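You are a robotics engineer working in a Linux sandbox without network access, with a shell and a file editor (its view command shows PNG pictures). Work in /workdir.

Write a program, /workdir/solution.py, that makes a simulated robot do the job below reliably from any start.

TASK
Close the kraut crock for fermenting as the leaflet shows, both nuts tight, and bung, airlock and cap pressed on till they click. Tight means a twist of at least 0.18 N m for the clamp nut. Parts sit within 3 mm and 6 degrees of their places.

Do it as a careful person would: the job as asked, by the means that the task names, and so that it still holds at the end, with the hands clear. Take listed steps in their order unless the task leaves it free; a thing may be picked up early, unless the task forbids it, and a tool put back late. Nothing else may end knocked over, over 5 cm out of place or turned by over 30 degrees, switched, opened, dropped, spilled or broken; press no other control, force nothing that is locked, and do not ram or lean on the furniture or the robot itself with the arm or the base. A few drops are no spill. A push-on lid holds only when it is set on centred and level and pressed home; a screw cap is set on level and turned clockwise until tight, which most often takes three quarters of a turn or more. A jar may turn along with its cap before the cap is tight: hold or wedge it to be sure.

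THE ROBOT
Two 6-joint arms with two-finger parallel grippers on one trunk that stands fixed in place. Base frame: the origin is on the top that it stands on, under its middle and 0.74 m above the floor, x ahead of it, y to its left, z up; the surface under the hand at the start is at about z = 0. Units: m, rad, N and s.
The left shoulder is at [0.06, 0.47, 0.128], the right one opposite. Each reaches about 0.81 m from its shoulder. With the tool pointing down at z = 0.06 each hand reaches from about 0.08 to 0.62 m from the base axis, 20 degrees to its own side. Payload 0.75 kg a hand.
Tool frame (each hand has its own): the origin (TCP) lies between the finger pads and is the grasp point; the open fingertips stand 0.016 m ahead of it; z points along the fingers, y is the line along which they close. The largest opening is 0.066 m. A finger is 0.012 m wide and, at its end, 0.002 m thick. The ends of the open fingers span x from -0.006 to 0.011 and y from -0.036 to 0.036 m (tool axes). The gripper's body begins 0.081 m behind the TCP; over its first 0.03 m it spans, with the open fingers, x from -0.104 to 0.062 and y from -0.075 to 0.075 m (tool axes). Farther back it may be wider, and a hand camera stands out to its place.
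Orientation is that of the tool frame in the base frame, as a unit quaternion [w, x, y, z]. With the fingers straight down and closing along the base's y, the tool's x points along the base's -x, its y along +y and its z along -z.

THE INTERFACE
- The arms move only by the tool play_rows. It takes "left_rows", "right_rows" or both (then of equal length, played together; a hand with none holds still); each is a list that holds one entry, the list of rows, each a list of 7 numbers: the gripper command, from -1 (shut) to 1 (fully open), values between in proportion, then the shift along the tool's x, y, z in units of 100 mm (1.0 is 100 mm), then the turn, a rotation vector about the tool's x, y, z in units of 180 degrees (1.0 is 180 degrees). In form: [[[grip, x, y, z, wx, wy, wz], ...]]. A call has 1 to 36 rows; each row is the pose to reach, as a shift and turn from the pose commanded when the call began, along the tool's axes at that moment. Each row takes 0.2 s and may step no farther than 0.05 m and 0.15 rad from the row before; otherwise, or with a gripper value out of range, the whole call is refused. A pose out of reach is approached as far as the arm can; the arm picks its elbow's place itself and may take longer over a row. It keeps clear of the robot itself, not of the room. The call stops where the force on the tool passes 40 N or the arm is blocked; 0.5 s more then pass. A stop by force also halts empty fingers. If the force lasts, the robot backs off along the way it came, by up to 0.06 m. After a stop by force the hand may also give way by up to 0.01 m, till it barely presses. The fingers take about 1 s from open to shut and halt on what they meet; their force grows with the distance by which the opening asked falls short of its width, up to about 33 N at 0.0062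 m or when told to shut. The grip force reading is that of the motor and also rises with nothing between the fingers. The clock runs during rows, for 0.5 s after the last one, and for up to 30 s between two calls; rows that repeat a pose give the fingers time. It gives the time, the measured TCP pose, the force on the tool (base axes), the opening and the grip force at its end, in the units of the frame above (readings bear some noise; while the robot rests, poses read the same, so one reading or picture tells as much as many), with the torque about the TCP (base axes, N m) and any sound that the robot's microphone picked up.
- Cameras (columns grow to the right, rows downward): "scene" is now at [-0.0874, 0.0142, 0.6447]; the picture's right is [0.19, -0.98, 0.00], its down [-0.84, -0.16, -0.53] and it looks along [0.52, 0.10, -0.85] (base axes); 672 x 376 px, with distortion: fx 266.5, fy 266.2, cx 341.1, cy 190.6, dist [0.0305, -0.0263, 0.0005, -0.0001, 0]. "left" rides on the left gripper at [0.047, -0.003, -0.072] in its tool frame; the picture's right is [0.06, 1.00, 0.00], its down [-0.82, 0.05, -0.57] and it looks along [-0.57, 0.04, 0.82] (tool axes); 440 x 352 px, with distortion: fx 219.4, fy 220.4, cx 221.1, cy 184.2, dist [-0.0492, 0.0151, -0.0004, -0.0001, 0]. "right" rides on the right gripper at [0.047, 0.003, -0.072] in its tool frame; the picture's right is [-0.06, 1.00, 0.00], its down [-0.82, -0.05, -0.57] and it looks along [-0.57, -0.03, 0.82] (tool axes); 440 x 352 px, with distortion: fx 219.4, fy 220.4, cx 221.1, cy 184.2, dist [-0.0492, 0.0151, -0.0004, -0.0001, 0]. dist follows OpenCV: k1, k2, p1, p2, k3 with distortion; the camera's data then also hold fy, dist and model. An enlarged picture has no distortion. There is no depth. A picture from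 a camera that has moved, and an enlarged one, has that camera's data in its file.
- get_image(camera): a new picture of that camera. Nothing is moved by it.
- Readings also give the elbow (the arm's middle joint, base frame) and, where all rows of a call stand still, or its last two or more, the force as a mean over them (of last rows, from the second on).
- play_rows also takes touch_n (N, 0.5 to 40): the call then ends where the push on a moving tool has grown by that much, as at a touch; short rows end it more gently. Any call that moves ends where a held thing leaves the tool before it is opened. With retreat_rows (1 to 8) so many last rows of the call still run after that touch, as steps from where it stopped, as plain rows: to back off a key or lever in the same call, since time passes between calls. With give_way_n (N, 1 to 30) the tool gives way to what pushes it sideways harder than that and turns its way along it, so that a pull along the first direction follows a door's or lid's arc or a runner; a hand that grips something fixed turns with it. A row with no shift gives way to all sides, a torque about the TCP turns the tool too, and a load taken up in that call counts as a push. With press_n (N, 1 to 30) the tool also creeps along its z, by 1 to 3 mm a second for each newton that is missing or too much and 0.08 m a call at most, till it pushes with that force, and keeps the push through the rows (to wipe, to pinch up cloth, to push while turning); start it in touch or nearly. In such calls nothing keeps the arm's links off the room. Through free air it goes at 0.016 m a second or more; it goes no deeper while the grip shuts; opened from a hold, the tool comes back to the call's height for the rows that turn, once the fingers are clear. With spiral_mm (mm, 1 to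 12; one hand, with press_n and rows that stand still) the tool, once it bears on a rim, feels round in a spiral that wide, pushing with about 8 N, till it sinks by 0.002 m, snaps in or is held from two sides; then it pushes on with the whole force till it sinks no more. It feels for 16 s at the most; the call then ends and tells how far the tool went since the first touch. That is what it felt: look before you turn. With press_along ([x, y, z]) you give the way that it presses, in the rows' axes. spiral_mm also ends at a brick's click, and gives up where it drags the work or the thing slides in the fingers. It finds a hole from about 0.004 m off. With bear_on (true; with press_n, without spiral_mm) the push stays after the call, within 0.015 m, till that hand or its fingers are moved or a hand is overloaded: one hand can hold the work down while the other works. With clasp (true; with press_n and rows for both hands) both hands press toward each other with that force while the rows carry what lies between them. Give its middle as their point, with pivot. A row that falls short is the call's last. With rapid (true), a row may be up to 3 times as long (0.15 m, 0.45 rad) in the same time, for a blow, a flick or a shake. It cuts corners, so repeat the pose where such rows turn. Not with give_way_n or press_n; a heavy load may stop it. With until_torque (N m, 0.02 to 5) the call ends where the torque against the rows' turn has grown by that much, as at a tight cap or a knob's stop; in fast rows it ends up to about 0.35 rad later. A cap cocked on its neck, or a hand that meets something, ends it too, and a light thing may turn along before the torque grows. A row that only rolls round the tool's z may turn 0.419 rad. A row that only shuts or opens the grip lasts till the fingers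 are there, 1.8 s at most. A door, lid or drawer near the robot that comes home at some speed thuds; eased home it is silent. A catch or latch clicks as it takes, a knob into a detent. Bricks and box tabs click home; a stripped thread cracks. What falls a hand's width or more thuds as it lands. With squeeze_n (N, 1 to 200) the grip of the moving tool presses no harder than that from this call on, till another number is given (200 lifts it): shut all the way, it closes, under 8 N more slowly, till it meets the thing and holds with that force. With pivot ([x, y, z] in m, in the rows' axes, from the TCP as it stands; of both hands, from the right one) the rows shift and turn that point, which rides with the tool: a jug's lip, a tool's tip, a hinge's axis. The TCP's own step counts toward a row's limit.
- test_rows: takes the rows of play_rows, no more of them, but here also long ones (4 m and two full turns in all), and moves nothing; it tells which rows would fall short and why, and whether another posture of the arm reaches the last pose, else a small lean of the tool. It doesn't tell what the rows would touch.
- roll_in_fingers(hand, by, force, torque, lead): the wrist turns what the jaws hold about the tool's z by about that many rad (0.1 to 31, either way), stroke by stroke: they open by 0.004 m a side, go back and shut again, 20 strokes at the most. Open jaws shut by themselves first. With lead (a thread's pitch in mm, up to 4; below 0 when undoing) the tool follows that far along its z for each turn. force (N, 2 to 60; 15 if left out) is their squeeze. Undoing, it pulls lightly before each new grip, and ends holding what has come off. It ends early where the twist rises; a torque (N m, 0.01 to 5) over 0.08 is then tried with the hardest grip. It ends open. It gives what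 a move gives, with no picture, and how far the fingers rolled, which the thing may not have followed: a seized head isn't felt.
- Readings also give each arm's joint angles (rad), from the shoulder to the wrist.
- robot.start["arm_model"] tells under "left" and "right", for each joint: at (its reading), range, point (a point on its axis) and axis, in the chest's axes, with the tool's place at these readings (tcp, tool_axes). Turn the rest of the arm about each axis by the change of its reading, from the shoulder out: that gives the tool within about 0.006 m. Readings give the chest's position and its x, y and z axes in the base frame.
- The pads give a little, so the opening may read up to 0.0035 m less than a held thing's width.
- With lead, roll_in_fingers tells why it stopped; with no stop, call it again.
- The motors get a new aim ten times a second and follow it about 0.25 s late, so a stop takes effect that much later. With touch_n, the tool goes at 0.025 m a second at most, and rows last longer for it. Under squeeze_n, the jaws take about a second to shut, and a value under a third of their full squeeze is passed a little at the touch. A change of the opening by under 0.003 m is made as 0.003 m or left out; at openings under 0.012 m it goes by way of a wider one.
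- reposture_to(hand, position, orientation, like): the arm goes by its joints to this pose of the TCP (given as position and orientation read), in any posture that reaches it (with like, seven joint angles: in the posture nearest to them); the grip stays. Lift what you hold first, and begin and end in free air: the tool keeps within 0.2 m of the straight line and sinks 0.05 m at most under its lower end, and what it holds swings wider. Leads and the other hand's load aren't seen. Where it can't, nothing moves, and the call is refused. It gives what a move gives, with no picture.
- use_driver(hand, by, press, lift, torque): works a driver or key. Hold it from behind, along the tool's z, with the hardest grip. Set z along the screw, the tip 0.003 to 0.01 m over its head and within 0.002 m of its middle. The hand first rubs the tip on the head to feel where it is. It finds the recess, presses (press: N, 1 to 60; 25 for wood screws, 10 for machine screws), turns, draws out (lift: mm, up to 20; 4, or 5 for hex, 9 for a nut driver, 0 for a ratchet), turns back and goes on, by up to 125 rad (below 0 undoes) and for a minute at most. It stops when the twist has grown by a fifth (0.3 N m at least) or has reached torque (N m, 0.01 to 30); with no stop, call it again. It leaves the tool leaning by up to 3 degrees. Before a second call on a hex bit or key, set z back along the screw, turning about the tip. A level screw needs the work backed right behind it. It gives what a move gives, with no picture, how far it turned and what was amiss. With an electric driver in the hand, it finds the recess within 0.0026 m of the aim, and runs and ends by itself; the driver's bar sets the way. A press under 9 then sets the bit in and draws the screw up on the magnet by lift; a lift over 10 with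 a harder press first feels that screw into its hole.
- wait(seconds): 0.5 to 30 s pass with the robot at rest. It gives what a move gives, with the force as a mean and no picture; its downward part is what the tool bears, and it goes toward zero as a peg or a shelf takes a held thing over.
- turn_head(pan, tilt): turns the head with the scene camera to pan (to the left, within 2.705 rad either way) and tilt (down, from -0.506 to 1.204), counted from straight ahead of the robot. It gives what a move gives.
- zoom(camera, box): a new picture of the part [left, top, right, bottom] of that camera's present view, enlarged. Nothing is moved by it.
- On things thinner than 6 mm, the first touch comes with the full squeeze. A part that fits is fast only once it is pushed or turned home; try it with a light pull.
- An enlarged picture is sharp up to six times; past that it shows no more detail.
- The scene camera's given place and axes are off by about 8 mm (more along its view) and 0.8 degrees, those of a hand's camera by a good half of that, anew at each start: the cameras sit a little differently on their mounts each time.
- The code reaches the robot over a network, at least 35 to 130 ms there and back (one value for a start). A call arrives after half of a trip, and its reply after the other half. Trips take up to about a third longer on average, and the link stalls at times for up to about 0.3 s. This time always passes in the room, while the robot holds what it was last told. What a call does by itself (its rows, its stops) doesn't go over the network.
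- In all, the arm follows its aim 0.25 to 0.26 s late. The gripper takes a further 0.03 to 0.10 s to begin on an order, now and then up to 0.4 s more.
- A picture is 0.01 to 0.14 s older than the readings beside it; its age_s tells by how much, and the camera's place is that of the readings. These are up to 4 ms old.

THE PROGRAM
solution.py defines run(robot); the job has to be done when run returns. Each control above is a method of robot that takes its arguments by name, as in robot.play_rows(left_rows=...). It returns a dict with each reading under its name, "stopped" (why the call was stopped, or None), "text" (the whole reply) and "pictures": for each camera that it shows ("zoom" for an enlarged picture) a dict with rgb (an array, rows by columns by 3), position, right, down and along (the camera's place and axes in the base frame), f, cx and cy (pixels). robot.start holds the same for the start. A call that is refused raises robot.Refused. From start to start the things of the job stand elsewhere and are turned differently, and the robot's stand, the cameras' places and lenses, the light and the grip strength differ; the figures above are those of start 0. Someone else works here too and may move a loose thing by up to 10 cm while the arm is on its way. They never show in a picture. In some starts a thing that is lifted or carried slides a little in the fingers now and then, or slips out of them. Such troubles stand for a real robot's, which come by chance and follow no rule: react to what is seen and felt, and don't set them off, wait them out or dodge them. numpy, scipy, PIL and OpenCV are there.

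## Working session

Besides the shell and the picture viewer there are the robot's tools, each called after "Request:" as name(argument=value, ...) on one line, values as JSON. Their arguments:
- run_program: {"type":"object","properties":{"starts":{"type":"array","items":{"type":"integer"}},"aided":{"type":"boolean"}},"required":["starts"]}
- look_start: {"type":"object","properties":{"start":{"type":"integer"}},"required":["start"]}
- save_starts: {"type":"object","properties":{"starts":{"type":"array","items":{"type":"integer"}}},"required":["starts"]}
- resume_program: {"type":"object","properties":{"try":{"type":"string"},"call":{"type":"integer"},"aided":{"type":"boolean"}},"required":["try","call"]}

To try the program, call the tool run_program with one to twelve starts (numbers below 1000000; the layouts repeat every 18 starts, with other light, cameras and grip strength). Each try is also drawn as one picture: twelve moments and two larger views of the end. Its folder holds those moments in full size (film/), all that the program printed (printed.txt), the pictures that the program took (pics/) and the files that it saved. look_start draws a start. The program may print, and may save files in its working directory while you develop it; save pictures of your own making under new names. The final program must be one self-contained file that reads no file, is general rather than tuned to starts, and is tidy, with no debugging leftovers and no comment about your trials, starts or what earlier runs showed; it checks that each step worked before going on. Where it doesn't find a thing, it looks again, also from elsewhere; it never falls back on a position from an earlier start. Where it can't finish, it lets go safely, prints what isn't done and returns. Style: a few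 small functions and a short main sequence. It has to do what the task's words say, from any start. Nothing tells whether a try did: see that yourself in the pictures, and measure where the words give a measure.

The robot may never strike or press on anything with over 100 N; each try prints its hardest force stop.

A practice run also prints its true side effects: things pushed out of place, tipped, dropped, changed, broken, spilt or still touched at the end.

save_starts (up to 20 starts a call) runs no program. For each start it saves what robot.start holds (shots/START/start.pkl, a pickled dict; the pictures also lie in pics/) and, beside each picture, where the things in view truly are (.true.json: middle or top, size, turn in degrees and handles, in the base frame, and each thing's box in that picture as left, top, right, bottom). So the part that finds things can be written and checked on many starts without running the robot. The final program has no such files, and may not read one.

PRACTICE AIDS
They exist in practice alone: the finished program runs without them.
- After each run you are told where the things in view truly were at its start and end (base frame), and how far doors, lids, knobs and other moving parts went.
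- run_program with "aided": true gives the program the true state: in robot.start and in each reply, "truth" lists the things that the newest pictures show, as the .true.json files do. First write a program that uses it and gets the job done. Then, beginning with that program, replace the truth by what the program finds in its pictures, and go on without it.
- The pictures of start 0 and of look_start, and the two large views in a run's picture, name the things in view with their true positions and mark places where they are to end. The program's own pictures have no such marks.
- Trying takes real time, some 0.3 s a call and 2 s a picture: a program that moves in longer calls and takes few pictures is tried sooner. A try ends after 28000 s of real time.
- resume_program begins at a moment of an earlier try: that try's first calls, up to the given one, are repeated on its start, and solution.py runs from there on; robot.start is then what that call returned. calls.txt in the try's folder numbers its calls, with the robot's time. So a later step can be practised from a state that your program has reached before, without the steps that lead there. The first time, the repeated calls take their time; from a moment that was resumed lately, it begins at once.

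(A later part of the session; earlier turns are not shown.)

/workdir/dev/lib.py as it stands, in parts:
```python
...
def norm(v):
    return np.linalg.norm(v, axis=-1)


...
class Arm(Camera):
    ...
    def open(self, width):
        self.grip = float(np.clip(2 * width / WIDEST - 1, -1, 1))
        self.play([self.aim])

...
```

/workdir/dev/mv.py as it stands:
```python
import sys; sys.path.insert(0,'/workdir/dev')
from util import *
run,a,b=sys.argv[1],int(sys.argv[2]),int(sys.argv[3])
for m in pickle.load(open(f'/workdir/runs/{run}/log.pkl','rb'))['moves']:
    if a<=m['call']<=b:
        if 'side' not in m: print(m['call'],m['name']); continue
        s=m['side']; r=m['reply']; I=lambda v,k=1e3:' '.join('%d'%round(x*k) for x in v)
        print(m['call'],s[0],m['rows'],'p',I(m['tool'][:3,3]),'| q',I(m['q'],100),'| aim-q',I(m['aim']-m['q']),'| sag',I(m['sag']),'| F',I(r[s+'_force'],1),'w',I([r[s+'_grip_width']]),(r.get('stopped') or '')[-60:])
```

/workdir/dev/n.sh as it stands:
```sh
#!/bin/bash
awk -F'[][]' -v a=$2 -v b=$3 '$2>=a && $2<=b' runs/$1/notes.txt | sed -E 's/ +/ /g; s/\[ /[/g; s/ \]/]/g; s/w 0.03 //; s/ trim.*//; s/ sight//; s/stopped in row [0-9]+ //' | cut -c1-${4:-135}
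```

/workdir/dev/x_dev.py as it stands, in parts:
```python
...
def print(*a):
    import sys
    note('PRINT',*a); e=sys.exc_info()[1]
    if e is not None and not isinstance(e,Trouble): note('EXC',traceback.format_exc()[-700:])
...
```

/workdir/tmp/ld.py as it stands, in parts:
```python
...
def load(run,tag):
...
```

```bash
cd /workdir; dev/n.sh 045_start146 205 260 190; python3 dev/mv.py 045_start146 222 256; dev/n.sh 045_start148 300 345 190
```

```text
[211] stone l 0.83 0.81 own 0.99/0.80 [-0.9 30.6 94.4] true [-1. 30. 94.] 0 mis [1.3 0.7 1.1]
[211] == saved stone1 451 s cpu 58
[233] picked stone left cost 1.4 lean 9 w 14.7 [0.1 1.8 1.5 0.3 0.1 0.2]
[235] SOUND heard: thud
[235] STOP (left hand): the held thing left the tool
[236] PRINT trying again: the arm was held up: (left hand): the held thing left the tool; the commanded pose is now the measured one
[240] TEST left hand would fall short: row 21, 22, 23, 24, 25, 26 (row 21: joint 4 at its end (1 is at the shoulder); short by 0.009 m and 0.14 rad; another posture of the arm reaches the la
[241] TEST left hand would fall short: row 22, 23, 24, 25, 26, 27, 28 (row 22: joint 4 at its end (1 is at the shoulder); short by 0.01 m and 0.14 rad; another posture of the arm reaches the
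[242] TEST left hand would fall short: row 22, 23, 24, 25, 26, 27, 28 (row 22: joint 4 at its end (1 is at the shoulder); short by 0.01 m and 0.14 rad; another posture of the arm reaches the
[243] TEST left hand would fall short: row 22, 23, 24, 25, 26, 27, 28 (row 22: joint 4 at its end (1 is at the shoulder); short by 0.01 m and 0.14 rad; another posture of the arm reaches the
[244] TEST left hand would fall short: row 22, 23, 24, 25, 26, 27, 28 (row 22: joint 4 at its end (1 is at the shoulder); short by 0.01 m and 0.14 rad; another posture of the arm reaches the
[245] TEST left hand would fall short: row 22, 23, 24, 25, 26, 27, 28 (row 22: joint 4 at its end (1 is at the shoulder); short by 0.01 m and 0.14 rad; another posture of the arm reaches the
[245] PRINT trying again: no clear way for the arm
[246] TEST left hand would fall short: row 21, 22, 23, 24, 25, 26 (row 21: joint 4 at its end (1 is at the shoulder); short by 0.009 m and 0.14 rad; another posture of the arm reaches the la
[247] TEST left hand would fall short: row 22, 23, 24, 25, 26, 27, 28 (row 22: joint 4 at its end (1 is at the shoulder); short by 0.01 m and 0.14 rad; another posture of the arm reaches the
[248] TEST left hand would fall short: row 22, 23, 24, 25, 26, 27, 28 (row 22: joint 4 at its end (1 is at the shoulder); short by 0.01 m and 0.14 rad; another posture of the arm reaches the
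[249] TEST left hand would fall short: row 22, 23, 24, 25, 26, 27, 28 (row 22: joint 4 at its end (1 is at the shoulder); short by 0.01 m and 0.14 rad; another posture of the arm reaches the
[250] TEST left hand would fall short: row 22, 23, 24, 25, 26, 27, 28 (row 22: joint 4 at its end (1 is at the shoulder); short by 0.01 m and 0.14 rad; another posture of the arm reaches the
[251] TEST left hand would fall short: row 22, 23, 24, 25, 26, 27, 28 (row 22: joint 4 at its end (1 is at the shoulder); short by 0.01 m and 0.14 rad; another posture of the arm reaches the
[251] PRINT trying again: no clear way for the arm
[252] TEST left hand would fall short: row 21, 22, 23, 24, 25, 26 (row 21: joint 4 at its end (1 is at the shoulder); short by 0.009 m and 0.14 rad; another posture of the arm reaches the la
[253] TEST left hand would fall short: row 22, 23, 24, 25, 26, 27, 28 (row 22: joint 4 at its end (1 is at the shoulder); short by 0.01 m and 0.14 rad; another posture of the arm reaches the
[254] TEST left hand would fall short: row 22, 23, 24, 25, 26, 27, 28 (row 22: joint 4 at its end (1 is at the shoulder); short by 0.01 m and 0.14 rad; another posture of the arm reaches the
[255] TEST left hand would fall short: row 22, 23, 24, 25, 26, 27, 28 (row 22: joint 4 at its end (1 is at the shoulder); short by 0.01 m and 0.14 rad; another posture of the arm reaches the
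[256] TEST left hand would fall short: row 22, 23, 24, 25, 26, 27, 28 (row 22: joint 4 at its end (1 is at the shoulder); short by 0.01 m and 0.14 rad; another posture of the arm reaches the
[257] TEST left hand would fall short: row 22, 23, 24, 25, 26, 27, 28 (row 22: joint 4 at its end (1 is at the shoulder); short by 0.01 m and 0.14 rad; another posture of the arm reaches the
[257] PRINT trying again: no clear way for the arm
[258] TEST left hand would fall short: row 21, 22, 23, 24, 25, 26 (row 21: joint 4 at its end (1 is at the shoulder); short by 0.009 m and 0.14 rad; another posture of the arm reaches the la
[259] TEST left hand would fall short: row 22, 23, 24, 25, 26, 27, 28 (row 22: joint 4 at its end (1 is at the shoulder); short by 0.01 m and 0.14 rad; another posture of the arm reaches the
[260] TEST left hand would fall short: row 22, 23, 24, 25, 26, 27, 28 (row 22: joint 4 at its end (1 is at the shoulder); short by 0.01 m and 0.14 rad; another posture of the arm reaches the
222 play_rows
223 l 35 p 294 222 80 | q -87 2 209 19 94 245 | aim-q -2 0 6 4 -8 5 | sag 0 2 -1 -1 4 0 | F 2 -2 7 w 23 
225 l 1 p 293 223 79 | q -87 2 209 19 94 245 | aim-q -3 1 4 6 -4 2 | sag 0 0 2 -1 1 0 | F 1 -1 6 w 23 
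226 l 3 p 294 222 59 | q -87 6 211 20 88 244 | aim-q 0 -5 8 7 -10 -4 | sag 0 0 2 -1 1 0 | F 2 -2 7 w 23 
227 l 3 p 294 222 40 | q -87 9 215 22 80 242 | aim-q 2 1 1 1 1 -2 | sag 0 -4 5 1 -1 0 | F 2 -3 7 w 23 
228 l 15 p 295 222 39 | q -87 9 216 22 78 241 | aim-q 1 -19 -1 -1 -2 5 | sag 0 -2 3 -1 3 1 | F 0 0 -2 w 23 
229 l 4 p 294 223 33 | q -87 10 216 21 78 242 | aim-q 0 -5 0 2 -4 0 | sag 0 -2 3 -1 3 1 | F -3 4 3 w 23 
230 l 2 p 293 223 33 | q -87 10 216 21 78 242 | aim-q 1 -21 -1 3 1 -1 | sag 0 -2 3 -1 3 1 | F 1 -3 -2 w 23 
231 l 1 p 293 223 33 | q -87 10 216 21 78 242 | aim-q 1 -21 -3 1 3 -1 | sag 0 -2 3 -1 3 1 | F 4 -5 1 w 15 
232 l 6 p 290 224 76 | q -87 1 210 18 93 246 | aim-q -1 -35 -17 6 7 -6 | sag 0 -2 3 -1 3 1 | F -1 0 -12 w 15 
235 play_rows
236 reposture_to
237 l 1 p 307 205 217 | q -89 -1 164 17 146 248 | aim-q 4 -30 -16 -8 5 2 | sag 0 -2 -1 4 2 -5 | F 1 -2 -6 w 0 
238 l 1 p 306 204 218 | q -88 -1 163 17 146 248 | aim-q 2 -29 -11 -1 1 1 | sag 0 -2 -1 4 2 -5 | F -2 2 -8 w 8 
239 l 7 p 306 206 267 | q -88 -1 146 17 163 250 | aim-q -1 3 -18 4 7 -1 | sag 0 -2 -1 4 2 -5 | F -10 11 -10 w 8 
[314] stone l 0.68 0.77 own 0.82/0.77 [-0.2 32.1 94.3] true [0.3 31.4 94.] 0 mis [2.5 0.7 1.2]
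[326] STOP (left hand): the held thing left the tool
[327] PRINT trying again: the arm was held up: (left hand): the held thing left the tool; the commanded pose is now the measured one
```

```bash
cd /workdir; grep -E '^\[(240|241)\]' runs/045_start146/notes.txt; cat tmp/ld.py; python3 - <<'E'
import pickle
for m in pickle.load(open('/workdir/runs/045_start146/log.pkl','rb'))['moves']:
    if 233<=m['call']<=240: 
        r=m['reply']; print(m['call'],m['name'],r['left_joint angles'],r['left_position'],r['left_orientation'],r.get('stopped'), m['opt'].get('like'))
E
for s in 144 150; do dev/n.sh 045_start$s 1720 1730 260 | grep -E "TEST|PRINT"; done; dev/n.sh 045_start150 2356 2384 260
```

```text
[240] TEST left hand would fall short: row 21, 22, 23, 24, 25, 26 (row 21: joint 4 at its end (1 is at the shoulder); short by 0.009 m and 0.14 rad; another posture of the arm reaches the last pose)
[241] TEST left hand would fall short: row 22, 23, 24, 25, 26, 27, 28 (row 22: joint 4 at its end (1 is at the shoulder); short by 0.01 m and 0.14 rad; another posture of the arm reaches the last pose)
import pickle,sys,types
sys.path.insert(0,'/workdir/dev')
from lib import *
import lib
np.set_printoptions(suppress=True,precision=2,linewidth=200)
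def load(run,tag):
    st=pickle.load(open(f'/workdir/runs/{run}/state_{tag}.pkl','rb')); robot=types.SimpleNamespace(start=st['start'])
    so=[]; arms=[Arm(robot,s,so) for s in('left','right')]; head=Head.__new__(Head); head.robot=robot; head.lens=Picture.__new__(Picture)
    head.correction,head.lens.pose,head.lens.f,head.lens.centre,head.lens.size=st['head']
    b=Bench(head,arms)
    for p,d in zip(b.parts,st['parts']): p.__dict__.update(d)
    for a,d in zip(arms,st['arms']):
        a.__dict__.update({k:v for k,v in d.items() if k not in('low','high','sounds')})
        if a.load is not None: a.load=b.parts[a.load]
        a.failures=[]
    return b
235 play_rows [0.881, -0.028, 0.0, 1.63, -0.162, 1.461, -2.485] [0.3179, 0.2074, 0.2238] [-0.031, 0.989, -0.117, 0.084] stopped in row 8 (left hand): the held thing left the tool; the commanded pose is now the measured one None
236 reposture_to [0.885, -0.014, 0.0, 1.641, 2.967, -1.457, 0.661] [0.3188, 0.2081, 0.2156] [-0.042, 0.989, -0.118, 0.081] None [-0.8811834876403669, -0.04377880163080867, 0.0, 1.6230132391130578, 0.16629832263942906, 1.4640749278152485, 2.479538358573748]
237 play_rows [0.885, -0.014, 0.0, 1.639, 2.967, -1.457, 0.661] [0.3188, 0.208, 0.216] [-0.042, 0.989, -0.117, 0.081] None None
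238 play_rows [0.883, -0.014, 0.0, 1.634, 2.974, -1.463, 0.663] [0.3181, 0.2075, 0.2177] [-0.039, 0.989, -0.116, 0.079] None None
239 play_rows [0.883, -0.009, 0.0, 1.464, 2.974, -1.63, 0.644] [0.3178, 0.2084, 0.2666] [-0.041, 0.99, -0.111, 0.077] None None
[1723] PRINT trying again: the cap is not seen at the crock
[1724] TEST left hand would fall short: row 17, 18, 19, 20, 21, 22, 23, 24, 25 (row 17: joint 4 at its end (1 is at the shoulder); short by 0.008 m and 0.07 rad; another posture of the arm reaches the last pose)
[1725] TEST left hand would fall short: row 18, 19, 20, 21, 22, 23, 24, 25, 26, 27 (row 18: joint 4 at its end (1 is at the shoulder); short by 0.007 m and 0.07 rad; another posture of the arm reaches the last po
[1726] TEST left hand would fall short: row 18, 19, 20, 21, 22, 23, 24, 25, 26, 27 (row 18: joint 4 at its end (1 is at the shoulder); short by 0.007 m and 0.07 rad; another posture of the arm reaches the last po
[1727] TEST left hand would fall short: row 18, 19, 20, 21, 22, 23, 24, 25, 26, 27 (row 18: joint 4 at its end (1 is at the shoulder); short by 0.007 m and 0.07 rad; another posture of the arm reaches the last po
[1728] TEST left hand would fall short: row 18, 19, 20, 21, 22, 23, 24, 25, 26, 27 (row 18: joint 4 at its end (1 is at the shoulder); short by 0.007 m and 0.07 rad; another posture of the arm reaches the last po
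[1729] TEST left hand would fall short: row 18, 19, 20, 21, 22, 23, 24, 25, 26, 27 (row 18: joint 4 at its end (1 is at the shoulder); short by 0.007 m and 0.07 rad; another posture of the arm reaches the last po
[1729] PRINT trying again: no clear way for the arm
[1730] TEST left hand would fall short: row 17, 18, 19, 20, 21, 22, 23, 24, 25 (row 17: joint 4 at its end (1 is at the shoulder); short by 0.008 m and 0.07 rad; another posture of the arm reaches the last pose)
[2356] cup l 0.87 0.83 own 0.82/0.66 [-0.5 0. 173.6] true [-0.9 -1.1 173.] 0 mis [0.9 0.6 0.8]
[2356] PRINT trying again: the cup did not click
[2381] SOUND heard: pop
[2382] picked cup left cost 2.9 lean 24 w 31.7 [-1.1 -0.7 2.7 -1.1 0.9 -0.3]
[2382] PRINT trying again: no clear way for the arm
[2383] PRINT trying again: no clear way for the arm
[2384] PRINT trying again: no clear way for the arm
```

```bash
cd /workdir; python3 dev/mv.py 045_start144 1455 1475; python3 - <<'E'
import pickle,numpy as np
np.set_printoptions(suppress=True,precision=2)
for m in pickle.load(open('/workdir/runs/045_start147/log.pkl','rb'))['moves'][100:1500:150]:
    if 'side' in m: print(m['side'],m['q'],m['reply'][m['side']+'_joint angles'])
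E
for d in runs/04[045]_start*; do echo -n "$d: "; grep -E 'sight cap|SOUND|saved bell|saved cap|press 0' $d/notes.txt | sed -n '/saved bell/,$p' | sed '/press 0\|saved cap/,$d' | tail -n +2| head -8 | sed -E 's/.*mis \[(.*)\] trim.*/(\1)/; s/.*SOUND heard: //; s/ +/ /g' | tr '\n' ' '; echo; done | grep '('
```

```text
1456 l 15 p 307 107 230 | q -96 37 106 -8 185 -21 | aim-q 0 -21 -3 -2 2 5 | sag 0 1 -2 0 2 -2 | F 0 0 -1 w 39 
1459 l 2 p 307 107 225 | q -95 38 107 -8 185 -20 | aim-q 2 -1 0 -4 11 4 | sag 0 1 -2 0 2 -2 | F 1 -3 5 w 39 
1460 l 15 p 306 108 224 | q -95 38 107 -8 186 -20 | aim-q -1 -20 -7 -1 0 1 | sag 0 2 -1 0 4 -1 | F 3 -3 1 w 39 
1461 l 15 p 306 107 224 | q -96 38 107 -8 185 -21 | aim-q 1 -20 -5 -3 2 3 | sag -1 2 -1 0 1 -2 | F 2 -2 1 w 39 
1462 l 15 p 305 108 223 | q -96 38 108 -8 185 -21 | aim-q 1 -20 -8 -1 0 5 | sag -1 2 1 0 1 -1 | F 3 -6 3 w 39 
1463 l 15 p 307 107 223 | q -95 38 107 -8 185 -20 | aim-q 0 -22 -6 -2 1 2 | sag 0 2 -1 0 0 0 | F 2 -2 1 w 39 
1464 l 15 p 306 108 227 | q -95 38 106 -8 186 -20 | aim-q -1 -20 1 -1 -7 0 | sag 0 2 -2 0 2 -1 | F -5 8 -5 w 39 
1465 l 4 p 307 106 220 | q -96 39 107 -8 185 -20 | aim-q 1 0 -2 0 0 0 | sag 0 2 -2 0 2 -1 | F -2 4 3 w 39 
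1466 l 4 p 307 106 217 | q -95 40 107 -8 185 -20 | aim-q -1 2 -4 0 -1 0 | sag 0 2 -2 0 2 -1 | F -5 8 2 w 39 
1467 l 4 p 308 106 214 | q -95 40 107 -8 185 -20 | aim-q -1 -3 -4 0 0 2 | sag 0 2 -2 0 2 -1 | F -3 5 2 w 39 
1470 l 2 p 308 106 214 | q -95 41 107 -8 186 -20 | aim-q 0 -22 -7 -2 1 -2 | sag 0 2 -2 0 2 -1 | F -5 7 -4 w 39 
1471 l 1 p 308 106 214 | q -95 41 107 -8 185 -20 | aim-q 0 -21 -7 0 2 -3 | sag 0 2 -2 0 2 -1 | F -7 8 -7 w 54 
1472 l 6 p 307 106 258 | q -95 45 85 -9 204 -21 | aim-q 1 -5 -16 -3 4 1 | sag 0 2 -2 0 2 -1 | F -14 21 -14 w 54 
1473 l 1 p 307 106 258 | q -95 44 85 -9 203 -21 | aim-q 1 -3 -19 -2 7 0 | sag 0 2 -3 1 0 2 | F -14 20 -13 w 54 
left [ 0.   -0.39  1.9  -0.    1.64 -0.  ] [-0.002, -0.391, 0.0, 1.895, 0.0, 1.642, 0.003]
left [-0.75  0.45  1.15  0.05  1.57 -2.52] [0.749, 0.454, 0.0, 1.15, -0.051, 1.574, 2.515]
right [ 1.07  0.62  0.91 -0.39  1.43  1.07] [1.07, 0.62, 0.0, 0.909, -0.393, 1.426, 1.07]
right [ 0.82  0.59  0.96  0.32  1.38 -0.95] [0.819, 0.597, 0.0, 0.949, 0.325, 1.386, -0.951]
left [-0.75  0.46  1.16  0.05  1.56 -0.23] [0.749, 0.459, 0.0, 1.157, -0.049, 1.559, 0.23]
right [ 0.95  0.59  0.96 -0.04  1.35  0.04] [0.953, 0.593, 0.0, 0.956, -0.038, 1.356, 0.044]
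right [1.32 0.36 1.78 0.02 1.13 0.58] [1.319, 0.361, 0.0, 1.777, 0.023, 1.131, 0.576]
right [ 0.91 -0.    2.14 -0.03  1.03  0.08] [0.904, -0.003, 0.0, 2.142, -0.026, 1.03, 0.077]
left [-0.77  0.46  1.01 -0.21  1.48 -2.29] [0.766, 0.459, 0.0, 1.012, 0.215, 1.477, 2.283]
runs/040_start109: ( 0.9 24.3 0.8) ( 1. 16.6 0.6) (0.7 0.9 0.7) (0.3 0.6 0.5) (0.2 0.6 0.2) 
runs/040_start110: ( 1.4 21.4 0.4) ( 0.7 15.7 0.4) (0.7 3. 0.8) (0.1 0.7 0.1) (0.2 0.7 0.3) 
runs/040_start111: ( 1.1 16.2 4.1) ( 0.7 15.9 0.5) (0.5 4.2 0.4) (0.4 0.4 0.6) (0.2 0.6 0.6) 
runs/040_start114: ( 2. 22.4 0.8) ( 0.6 14.9 0.3) (0.6 2.8 0.1) (0.2 0.6 0. ) (0.2 0.6 0.1) 
runs/040_start115: ( 2.1 21.1 1. ) ( 0.8 17.2 0.6) (1. 0.4 0.9) (0.4 0.1 0.3) (0.6 0. 0.7) 
runs/040_start117: ( 1.2 21.5 0.3) ( 1.1 14.6 0.3) (0.6 2.9 0.3) (0.3 1. 0.3) (0.3 1. 0.5) 
runs/040_start122: ( 2. 18.1 0.3) ( 1.7 13.8 0.1) (1.2 9.5 0.4) (0.5 3.6 0.2) (0.5 0.5 0.2) (0.6 0.4 0.5) 
runs/040_start123: ( 3.3 28.1 1.2) ( 1.5 16.9 0.6) (0.7 2.2 0.9) (0.4 0.5 0.4) (0.1 0.6 0.1) 
runs/044_start126: ( 3.2 21.7 0.2) ( 0.3 14.5 0.1) (0.5 4.8 0.9) (0.5 0.8 0.2) (0.5 0.8 0.4) 
runs/044_start129: ( 0.9 19.3 0.2) ( 0.3 15. 0.2) (0.5 2.5 0.5) (0.2 0.7 0.2) (0.4 0.8 0.6) 
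runs/044_start130: ( 1.1 20.1 0.5) ( 1. 14.6 0.2) (0.6 0.2 0.4) snap (0.4 0.7 0.4) 
runs/044_start131: (2.2 7.7 2.2) ( 1.3 11. 0.5) (0.5 4.2 0.7) (0.2 0.6 0.3) (0.2 0.6 0.4) 
runs/044_start132: ( 2.6 21.3 0.2) ( 1.5 13.9 0.2) (0.6 3. 0.4) (0.3 0.5 0.7) (0.2 0.7 0.7) 
runs/044_start134: ( 3.7 20.6 0.5) ( 0.5 14.1 0.3) (1. 0.4 0.6) (0.3 0.5 0.4) (0.5 0.5 0.3) 
runs/044_start136: ( 2.2 18.2 1.5) ( 0.6 16.2 0.2) (0.4 0.5 1.6) (0.1 0.6 0.4) (0.4 0.5 0.7) 
runs/044_start137: ( 2.1 20.2 0.7) ( 1.2 14.6 0.4) (0.9 3.1 0.5) (0.4 0.9 0.6) (0.5 0.7 0.6) 
runs/044_start138: ( 1.3 21.7 0.8) ( 1.5 15.2 0.2) (0.4 5.7 0.5) ( 0.6 19.3 0.5) ( 1. 15.3 0.9) (0.6 3.4 0.6) (0.4 0.4 0.5) (0.4 0.5 0.5) 
runs/044_start139: ( 0.3 19.7 0.8) ( 1.4 14.2 0.2) (0.9 9.8 0.2) (0.6 1.8 0.5) (0.4 0.8 0.2) (0.4 0.7 0.5) 
runs/044_start142: ( 2.7 18.9 0.6) ( 0.9 13.7 0.4) (0.2 1.6 1.5) (0.3 0.6 1.1) (0.3 0.6 0.2) 
runs/044_start143: ( 2.3 18.8 0.3) ( 0.9 13.8 0.1) (0.4 6.1 0.6) ( 1.6 18.8 0.9) ( 0.7 17.3 1.1) (0.6 4.2 0.4) (0.2 0.6 0.4) (0.3 0.6 0.4) 
runs/045_start144: ( 0.4 22. 1.4) ( 0.3 16.2 1.7) pop (1.7 0.2 0.9) (0.5 0.3 0.7) (0.5 0.2 0.7) 
runs/045_start147: ( 1.5 22.2 0.7) ( 0.7 15. 0.5) (0.3 0.6 0.8) snap (0.3 0.6 0.7) (0.5 0.4 0.3) 
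runs/045_start148: ( 1.6 22.9 1. ) ( 0.7 13.9 0.2) (0.5 3. 0.8) (0.4 0.2 0.5) (0.1 0.7 0.7) 
runs/045_start151: ( 3.4 18.9 0.7) ( 0.6 14.8 0.5) (0.4 3.7 1. ) (0.3 0.1 0.3) (0.6 0.2 0.5) 
runs/045_start152: ( 2.3 22.4 0.2) ( 1.4 15.2 0.4) (1. 3. 0.7) (0.1 0.4 0.4) (0.4 0.2 0.1) 
runs/045_start153: ( 1.3 22.8 1.1) ( 1.2 15.3 0.4) (0.5 9.8 0.2) (0.5 2.4 0.6) (0.5 0.3 0.1) (0.5 0.4 0.8) 
runs/045_start154: ( 1.2 21.6 0.5) ( 1.2 14.2 0.4) ( 0.6 10.4 1. ) (0.6 1.6 0.5) (1.1 0.4 1. ) (0.6 0.2 0.8) 
runs/045_start155: ( 0.8 19.5 0.3) ( 0.5 14.5 0.2) (1. 3.8 0.4) (0.6 0.6 0.3) (0.8 0.5 0.3) 
```

```bash
cd /workdir; dev/n.sh 045_start149 560 3400 150 | grep -E "saved|PRINT|stroke" ; dev/n.sh 045_start149 1900 2570 150 | grep -E " T " | awk 'NR%2==0' | cut -c1-70 | head -50
```

```text
[573] == saved lid 1041 s cpu 139
[626] stroke left 5 40.0
[1206] == saved start1 1922 s cpu 210
[1259] stroke right 15 10.0
[1473] == saved run2 2384 s cpu 244
[1485] stroke left 7 45.0
[1551] == saved run1 2513 s cpu 257
[1563] stroke left 4 40.0
[1969] == saved tight1 3072 s cpu 307
[1982] stroke right 4 5.0
[2138] == saved tight2 3279 s cpu 328
[2150] stroke left 4 40.0
[2559] PRINT trying again: the nut does not get tight
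[2573] stroke left 4 45.0
[2966] PRINT trying again: the nut does not get tight
[2980] stroke left 4 45.0
[3366] PRINT trying again: the nut does not get tight
[3380] stroke left 3 45.0
[1927] h 134.5 turns 7.06 T 0.07,0.10
[1953] h 134.5 turns 7.14 T 0.12,0.07
[1996] h 135.2 turns 5.95 T 0.08,0.07
[2023] h 135.1 turns 6.04 T 0.17,0.14
[2052] h 135.2 turns 6.12 T 0.21,0.30
[2081] h 135.3 turns 6.20 T 0.19,0.28
[2110] h 135.1 turns 6.28 T 0.17,0.28
[2137] h 135.3 turns 6.36 T 0.28,0.33
[2177] h 135.2 turns 7.27 T -0.08,-0.00
[2203] h 135.0 turns 7.35 T -0.02,0.07
[2230] h 134.8 turns 7.44 T 0.12,0.16
[2255] h 134.7 turns 7.53 T 0.10,0.10
[2283] h 134.5 turns 7.61 T 0.17,0.16
[2313] h 134.5 turns 7.70 T 0.03,0.01
[2340] h 134.6 turns 7.78 T 0.10,0.07
[2367] h 134.5 turns 7.87 T 0.18,0.04
[2392] h 134.6 turns 7.95 T 0.11,0.10
[2418] h 134.7 turns 8.04 T 0.14,0.07
[2447] h 134.7 turns 8.12 T 0.16,0.10
[2472] h 134.6 turns 8.21 T 0.13,0.01
[2500] h 134.5 turns 8.29 T 0.18,0.09
[2529] h 134.4 turns 8.38 T 0.19,0.11
[2558] h 134.4 turns 8.46 T 0.14,0.10
```

```bash
cd /workdir; cat > tmp/nu5.py <<'E'
import sys,pickle,numpy as np
run,a,b=sys.argv[1],int(sys.argv[2]),int(sys.argv[3])
d=pickle.load(open(f'runs/{run}/log.pkl','rb')); ref=None
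for m in d['moves']:
    if a<=m['call']<=b and 'side' in m:
        r=m['reply']; s=m['side']; t=r.get('truth',[]); T=m['tool']; p=T[:3,3]
        n=sorted([x for x in t if 'nut' in x['name']],key=lambda x:np.linalg.norm(x['centre']-p))[:1]; c=[x for x in t if x['name']=='kraut crock']
        print(m['call'],m['rows'],'yaw %.1f'%np.degrees(np.arctan2(T[1,1],T[0,1])),'p',np.round(p*1e3).astype(int),'w %.1f g %.0f'%(r[s+'_grip_width']*1e3,r[s+'_grasp_force']),'M',r[s+'_moment'],'Tz %.2f'%(-T[:3,2]@r[s+'_moment']),'lag',np.round((m['aim']-m['q'])*1e3).astype(int),'nut',[(x['yaw'],round(x['centre'][2]*1e3)) for x in n],'crock',[(x['yaw'],round(x['centre'][0]*1e3),round(x['centre'][1]*1e3)) for x in c])
E
python3 tmp/nu5.py 045_start149 2195 2235 | sed -E 's/ +/ /g'; python3 - <<'E'
import pickle,numpy as np
d=pickle.load(open('/workdir/runs/045_start149/log.pkl','rb')); out=[]
for e in d['log']:
    if 1470<e['call']<3490 and e['tag']=='sight' and e.get('truth'):
        t=e['truth']; n=[x for x in t if 'nut' in x['name'] and x['centre'][0]>.48]; c=[x for x in t if x['name']=='kraut crock']
        if n and c: 
            s='%d:%d/%d'%(e['call'],n[0]['yaw']-c[0]['yaw'],c[0]['yaw'])
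            if not out or out[-1]!=s: out.append(s)
print(' '.join(out[:30]),'...',' '.join(out[30::6]))
E
```

```text
2195 15 yaw 57.7 p [507 19 156] w 41.9 g 0 M [0.21, 0.27, 0.05] Tz 0.02 lag [ 1 -27 -4 -2 -5 4] nut [(-19.0, 142)] crock [(-152.0, 460, -14)]
2196 15 yaw 57.6 p [506 19 154] w 41.9 g 0 M [-0.16, -0.13, -0.08] Tz -0.02 lag [ 0 -24 -16 -1 9 2] nut [(-19.0, 142)] crock [(-152.0, 460, -14)]
2197 1 yaw 57.7 p [506 20 154] w 26.9 g 33 M [-0.05, -0.11, -0.02] Tz -0.03 lag [ 0 -24 -14 1 3 3] nut [(-19.0, 142)] crock [(-152.0, 460, -14)]
2198 5 yaw 49.9 p [507 20 154] w 26.9 g 33 M [0.45, 0.31, 0.11] Tz -0.01 lag [ 4 -46 3 -5 -12 11] nut [(-26.0, 142)] crock [(-153.0, 460, -14)]
2199 5 yaw 42.0 p [507 21 154] w 26.9 g 33 M [-0.16, 0.05, -0.02] Tz 0.08 lag [ 2 -4 -18 2 6 5] nut [(-31.0, 142)] crock [(-152.0, 460, -14)]
2200 2 yaw 41.9 p [507 21 154] w 26.9 g 33 M [0.33, 0.3, -0.02] Tz -0.01 lag [ -1 -27 -5 4 -6 -1] nut [(-31.0, 142)] crock [(-152.0, 460, -14)]
2201 1 yaw 42.0 p [506 21 154] w 41.9 g 0 M [-0.23, -0.17, 0.08] Tz 0.08 lag [ 1 -26 -5 0 -7 3] nut [(-31.0, 142)] crock [(-153.0, 460, -14)]
2202 3 yaw 42.3 p [507 22 159] w 41.9 g 0 M [-0.25, -0.19, -0.01] Tz 0.01 lag [ 1 -49 -13 -9 0 7] nut [(-31.0, 142)] crock [(-153.0, 460, -14)]
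2203 7 yaw 58.1 p [506 20 161] w 41.9 g 0 M [-0.24, -0.13, -0.11] Tz 0.00 lag [ -2 -10 -8 0 -3 1] nut [(-31.0, 142)] crock [(-153.0, 460, -14)]
2206 15 yaw 57.4 p [508 19 157] w 41.9 g 0 M [0.01, 0.12, 0.01] Tz 0.04 lag [ -1 -28 -3 -3 -3 5] nut [(-31.0, 142)] crock [(-153.0, 460, -14)]
2207 15 yaw 57.3 p [506 19 154] w 41.9 g 0 M [0.08, 0.2, 0.04] Tz 0.06 lag [ 0 -28 -7 0 -5 3] nut [(-31.0, 142)] crock [(-153.0, 460, -14)]
2208 15 yaw 57.3 p [507 18 156] w 41.9 g 0 M [-0.06, 0.01, -0.05] Tz -0.00 lag [ 1 -29 -5 -1 -3 4] nut [(-31.0, 142)] crock [(-153.0, 460, -14)]
2209 15 yaw 57.2 p [507 19 157] w 41.9 g 0 M [0.21, 0.18, 0.08] Tz 0.01 lag [ 1 -29 1 4 -8 1] nut [(-31.0, 142)] crock [(-153.0, 460, -14)]
2210 15 yaw 57.4 p [507 19 157] w 41.9 g 0 M [0.05, 0.05, 0.02] Tz 0.01 lag [ 0 -29 3 2 -8 3] nut [(-31.0, 142)] crock [(-153.0, 460, -14)]
2211 1 yaw 57.3 p [508 20 157] w 26.6 g 33 M [0.0, 0.2, -0.06] Tz 0.03 lag [ 1 -27 -2 -3 -3 4] nut [(-31.0, 142)] crock [(-153.0, 460, -14)]
2212 5 yaw 49.8 p [508 20 157] w 26.6 g 33 M [0.11, -0.23, 0.41] Tz 0.15 lag [ 5 -43 -7 -9 4 24] nut [(-31.0, 142)] crock [(-153.0, 460, -14)]
2213 5 yaw 42.0 p [508 20 157] w 26.9 g 33 M [0.19, -0.09, 0.29] Tz 0.09 lag [ 4 -6 -17 -1 10 13] nut [(-31.0, 142)] crock [(-153.0, 460, -14)]
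2214 2 yaw 41.8 p [508 20 157] w 26.9 g 33 M [0.11, -0.25, 0.18] Tz -0.04 lag [ 2 -29 0 -3 -9 4] nut [(-31.0, 142)] crock [(-153.0, 460, -14)]
2215 1 yaw 41.9 p [508 20 157] w 41.9 g 0 M [0.12, 0.0, 0.03] Tz -0.03 lag [ 2 -29 -1 -1 -8 5] nut [(-31.0, 142)] crock [(-153.0, 460, -14)]
2216 3 yaw 41.6 p [507 21 164] w 41.9 g 0 M [0.13, 0.31, -0.03] Tz 0.08 lag [ 0 -45 -17 3 -2 -5] nut [(-31.0, 142)] crock [(-153.0, 460, -14)]
2217 6 yaw 57.1 p [508 23 164] w 41.9 g 0 M [-0.19, -0.11, -0.07] Tz 0.01 lag [ -5 -5 -24 5 9 -7] nut [(-31.0, 142)] crock [(-153.0, 460, -14)]
2220 2 yaw 57.6 p [508 22 155] w 41.9 g 0 M [-0.29, -0.12, -0.08] Tz 0.05 lag [ -5 -5 -22 3 4 -3] nut [(-31.0, 142)] crock [(-153.0, 460, -14)]
2221 15 yaw 57.5 p [508 19 157] w 41.9 g 0 M [0.01, -0.09, -0.06] Tz -0.08 lag [ -1 -25 -10 -2 2 3] nut [(-31.0, 142)] crock [(-153.0, 460, -14)]
2222 15 yaw 57.3 p [505 19 154] w 41.9 g 0 M [0.11, 0.13, 0.05] Tz 0.02 lag [ 1 -23 -18 -1 6 3] nut [(-31.0, 142)] crock [(-153.0, 460, -14)]
2223 15 yaw 57.5 p [507 20 155] w 41.9 g 0 M [0.21, 0.13, 0.09] Tz -0.00 lag [ -1 -25 -14 2 3 3] nut [(-31.0, 142)] crock [(-153.0, 460, -14)]
2224 1 yaw 57.4 p [507 20 155] w 26.6 g 33 M [-0.2, -0.31, -0.13] Tz -0.10 lag [ -1 -25 -13 3 2 0] nut [(-31.0, 142)] crock [(-153.0, 460, -14)]
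2225 5 yaw 49.8 p [509 19 155] w 26.6 g 33 M [0.33, 0.22, 0.25] Tz 0.12 lag [ 3 -48 1 -4 -7 15] nut [(-31.0, 142)] crock [(-153.0, 460, -14)]
2226 5 yaw 42.2 p [509 20 156] w 26.9 g 33 M [0.01, -0.3, 0.38] Tz 0.14 lag [ 4 -6 -19 -8 5 18] nut [(-31.0, 142)] crock [(-153.0, 460, -14)]
2227 2 yaw 42.2 p [509 20 156] w 26.9 g 33 M [0.06, -0.05, 0.04] Tz -0.02 lag [ 0 -26 -10 0 -4 2] nut [(-31.0, 142)] crock [(-153.0, 460, -14)]
2228 1 yaw 42.2 p [509 20 156] w 41.9 g 0 M [-0.09, -0.16, 0.03] Tz -0.02 lag [ 0 -25 -13 0 0 1] nut [(-31.0, 142)] crock [(-153.0, 460, -14)]
2229 2 yaw 41.9 p [509 19 165] w 41.9 g 0 M [0.11, 0.16, -0.03] Tz 0.01 lag [ 1 -48 -10 0 -4 -4] nut [(-31.0, 142)] crock [(-153.0, 460, -14)]
2230 5 yaw 57.4 p [508 19 166] w 41.9 g 0 M [0.09, 0.2, 0.02] Tz 0.04 lag [ -3 -8 -14 3 2 -1] nut [(-31.0, 142)] crock [(-153.0, 460, -14)]
2233 15 yaw 57.5 p [509 20 157] w 41.9 g 0 M [0.18, 0.24, 0.05] Tz 0.02 lag [ -2 -28 -5 3 -1 -1] nut [(-31.0, 142)] crock [(-153.0, 460, -14)]
2234 15 yaw 57.4 p [507 20 155] w 41.9 g 0 M [0.15, 0.22, 0.07] Tz 0.05 lag [ -3 -25 -15 3 10 -2] nut [(-31.0, 142)] crock [(-153.0, 460, -14)]
2235 15 yaw 57.4 p [506 19 155] w 41.9 g 0 M [0.1, 0.2, 0.04] Tz 0.05 lag [ -1 -28 -7 3 0 -1] nut [(-31.0, 142)] crock [(-153.0, 460, -14)]
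1472:197/-151 1487:197/-151 1501:136/-150 1513:76/-150 1524:16/-150 1537:316/-150 1550:268/-149 1565:268/-149 1579:252/-149 1591:236/-149 1606:221/-150 1621:205/-150 1632:190/-150 1643:184/-150 1657:177/-151 1672:165/-151 1686:165/-151 1701:164/-151 1713:163/-151 1728:163/-151 1741:158/-151 1756:158/-151 1770:158/-151 1782:157/-151 1798:156/-151 1813:156/-151 1825:156/-152 1838:155/-152 1848:147/-152 1861:146/-152 ... 1874:146/-152 1955:145/-152 2054:145/-152 2152:145/-152 2232:122/-153 2315:109/-153 2394:111/-154 2474:112/-155 2575:113/-156 2651:114/-156 2730:96/-157 2808:83/-157 2889:84/-157 2982:86/-157 3054:88/-157 3136:88/-157 3216:84/-157 3293:85/-157 3382:87/-158 3471:87/-158
```

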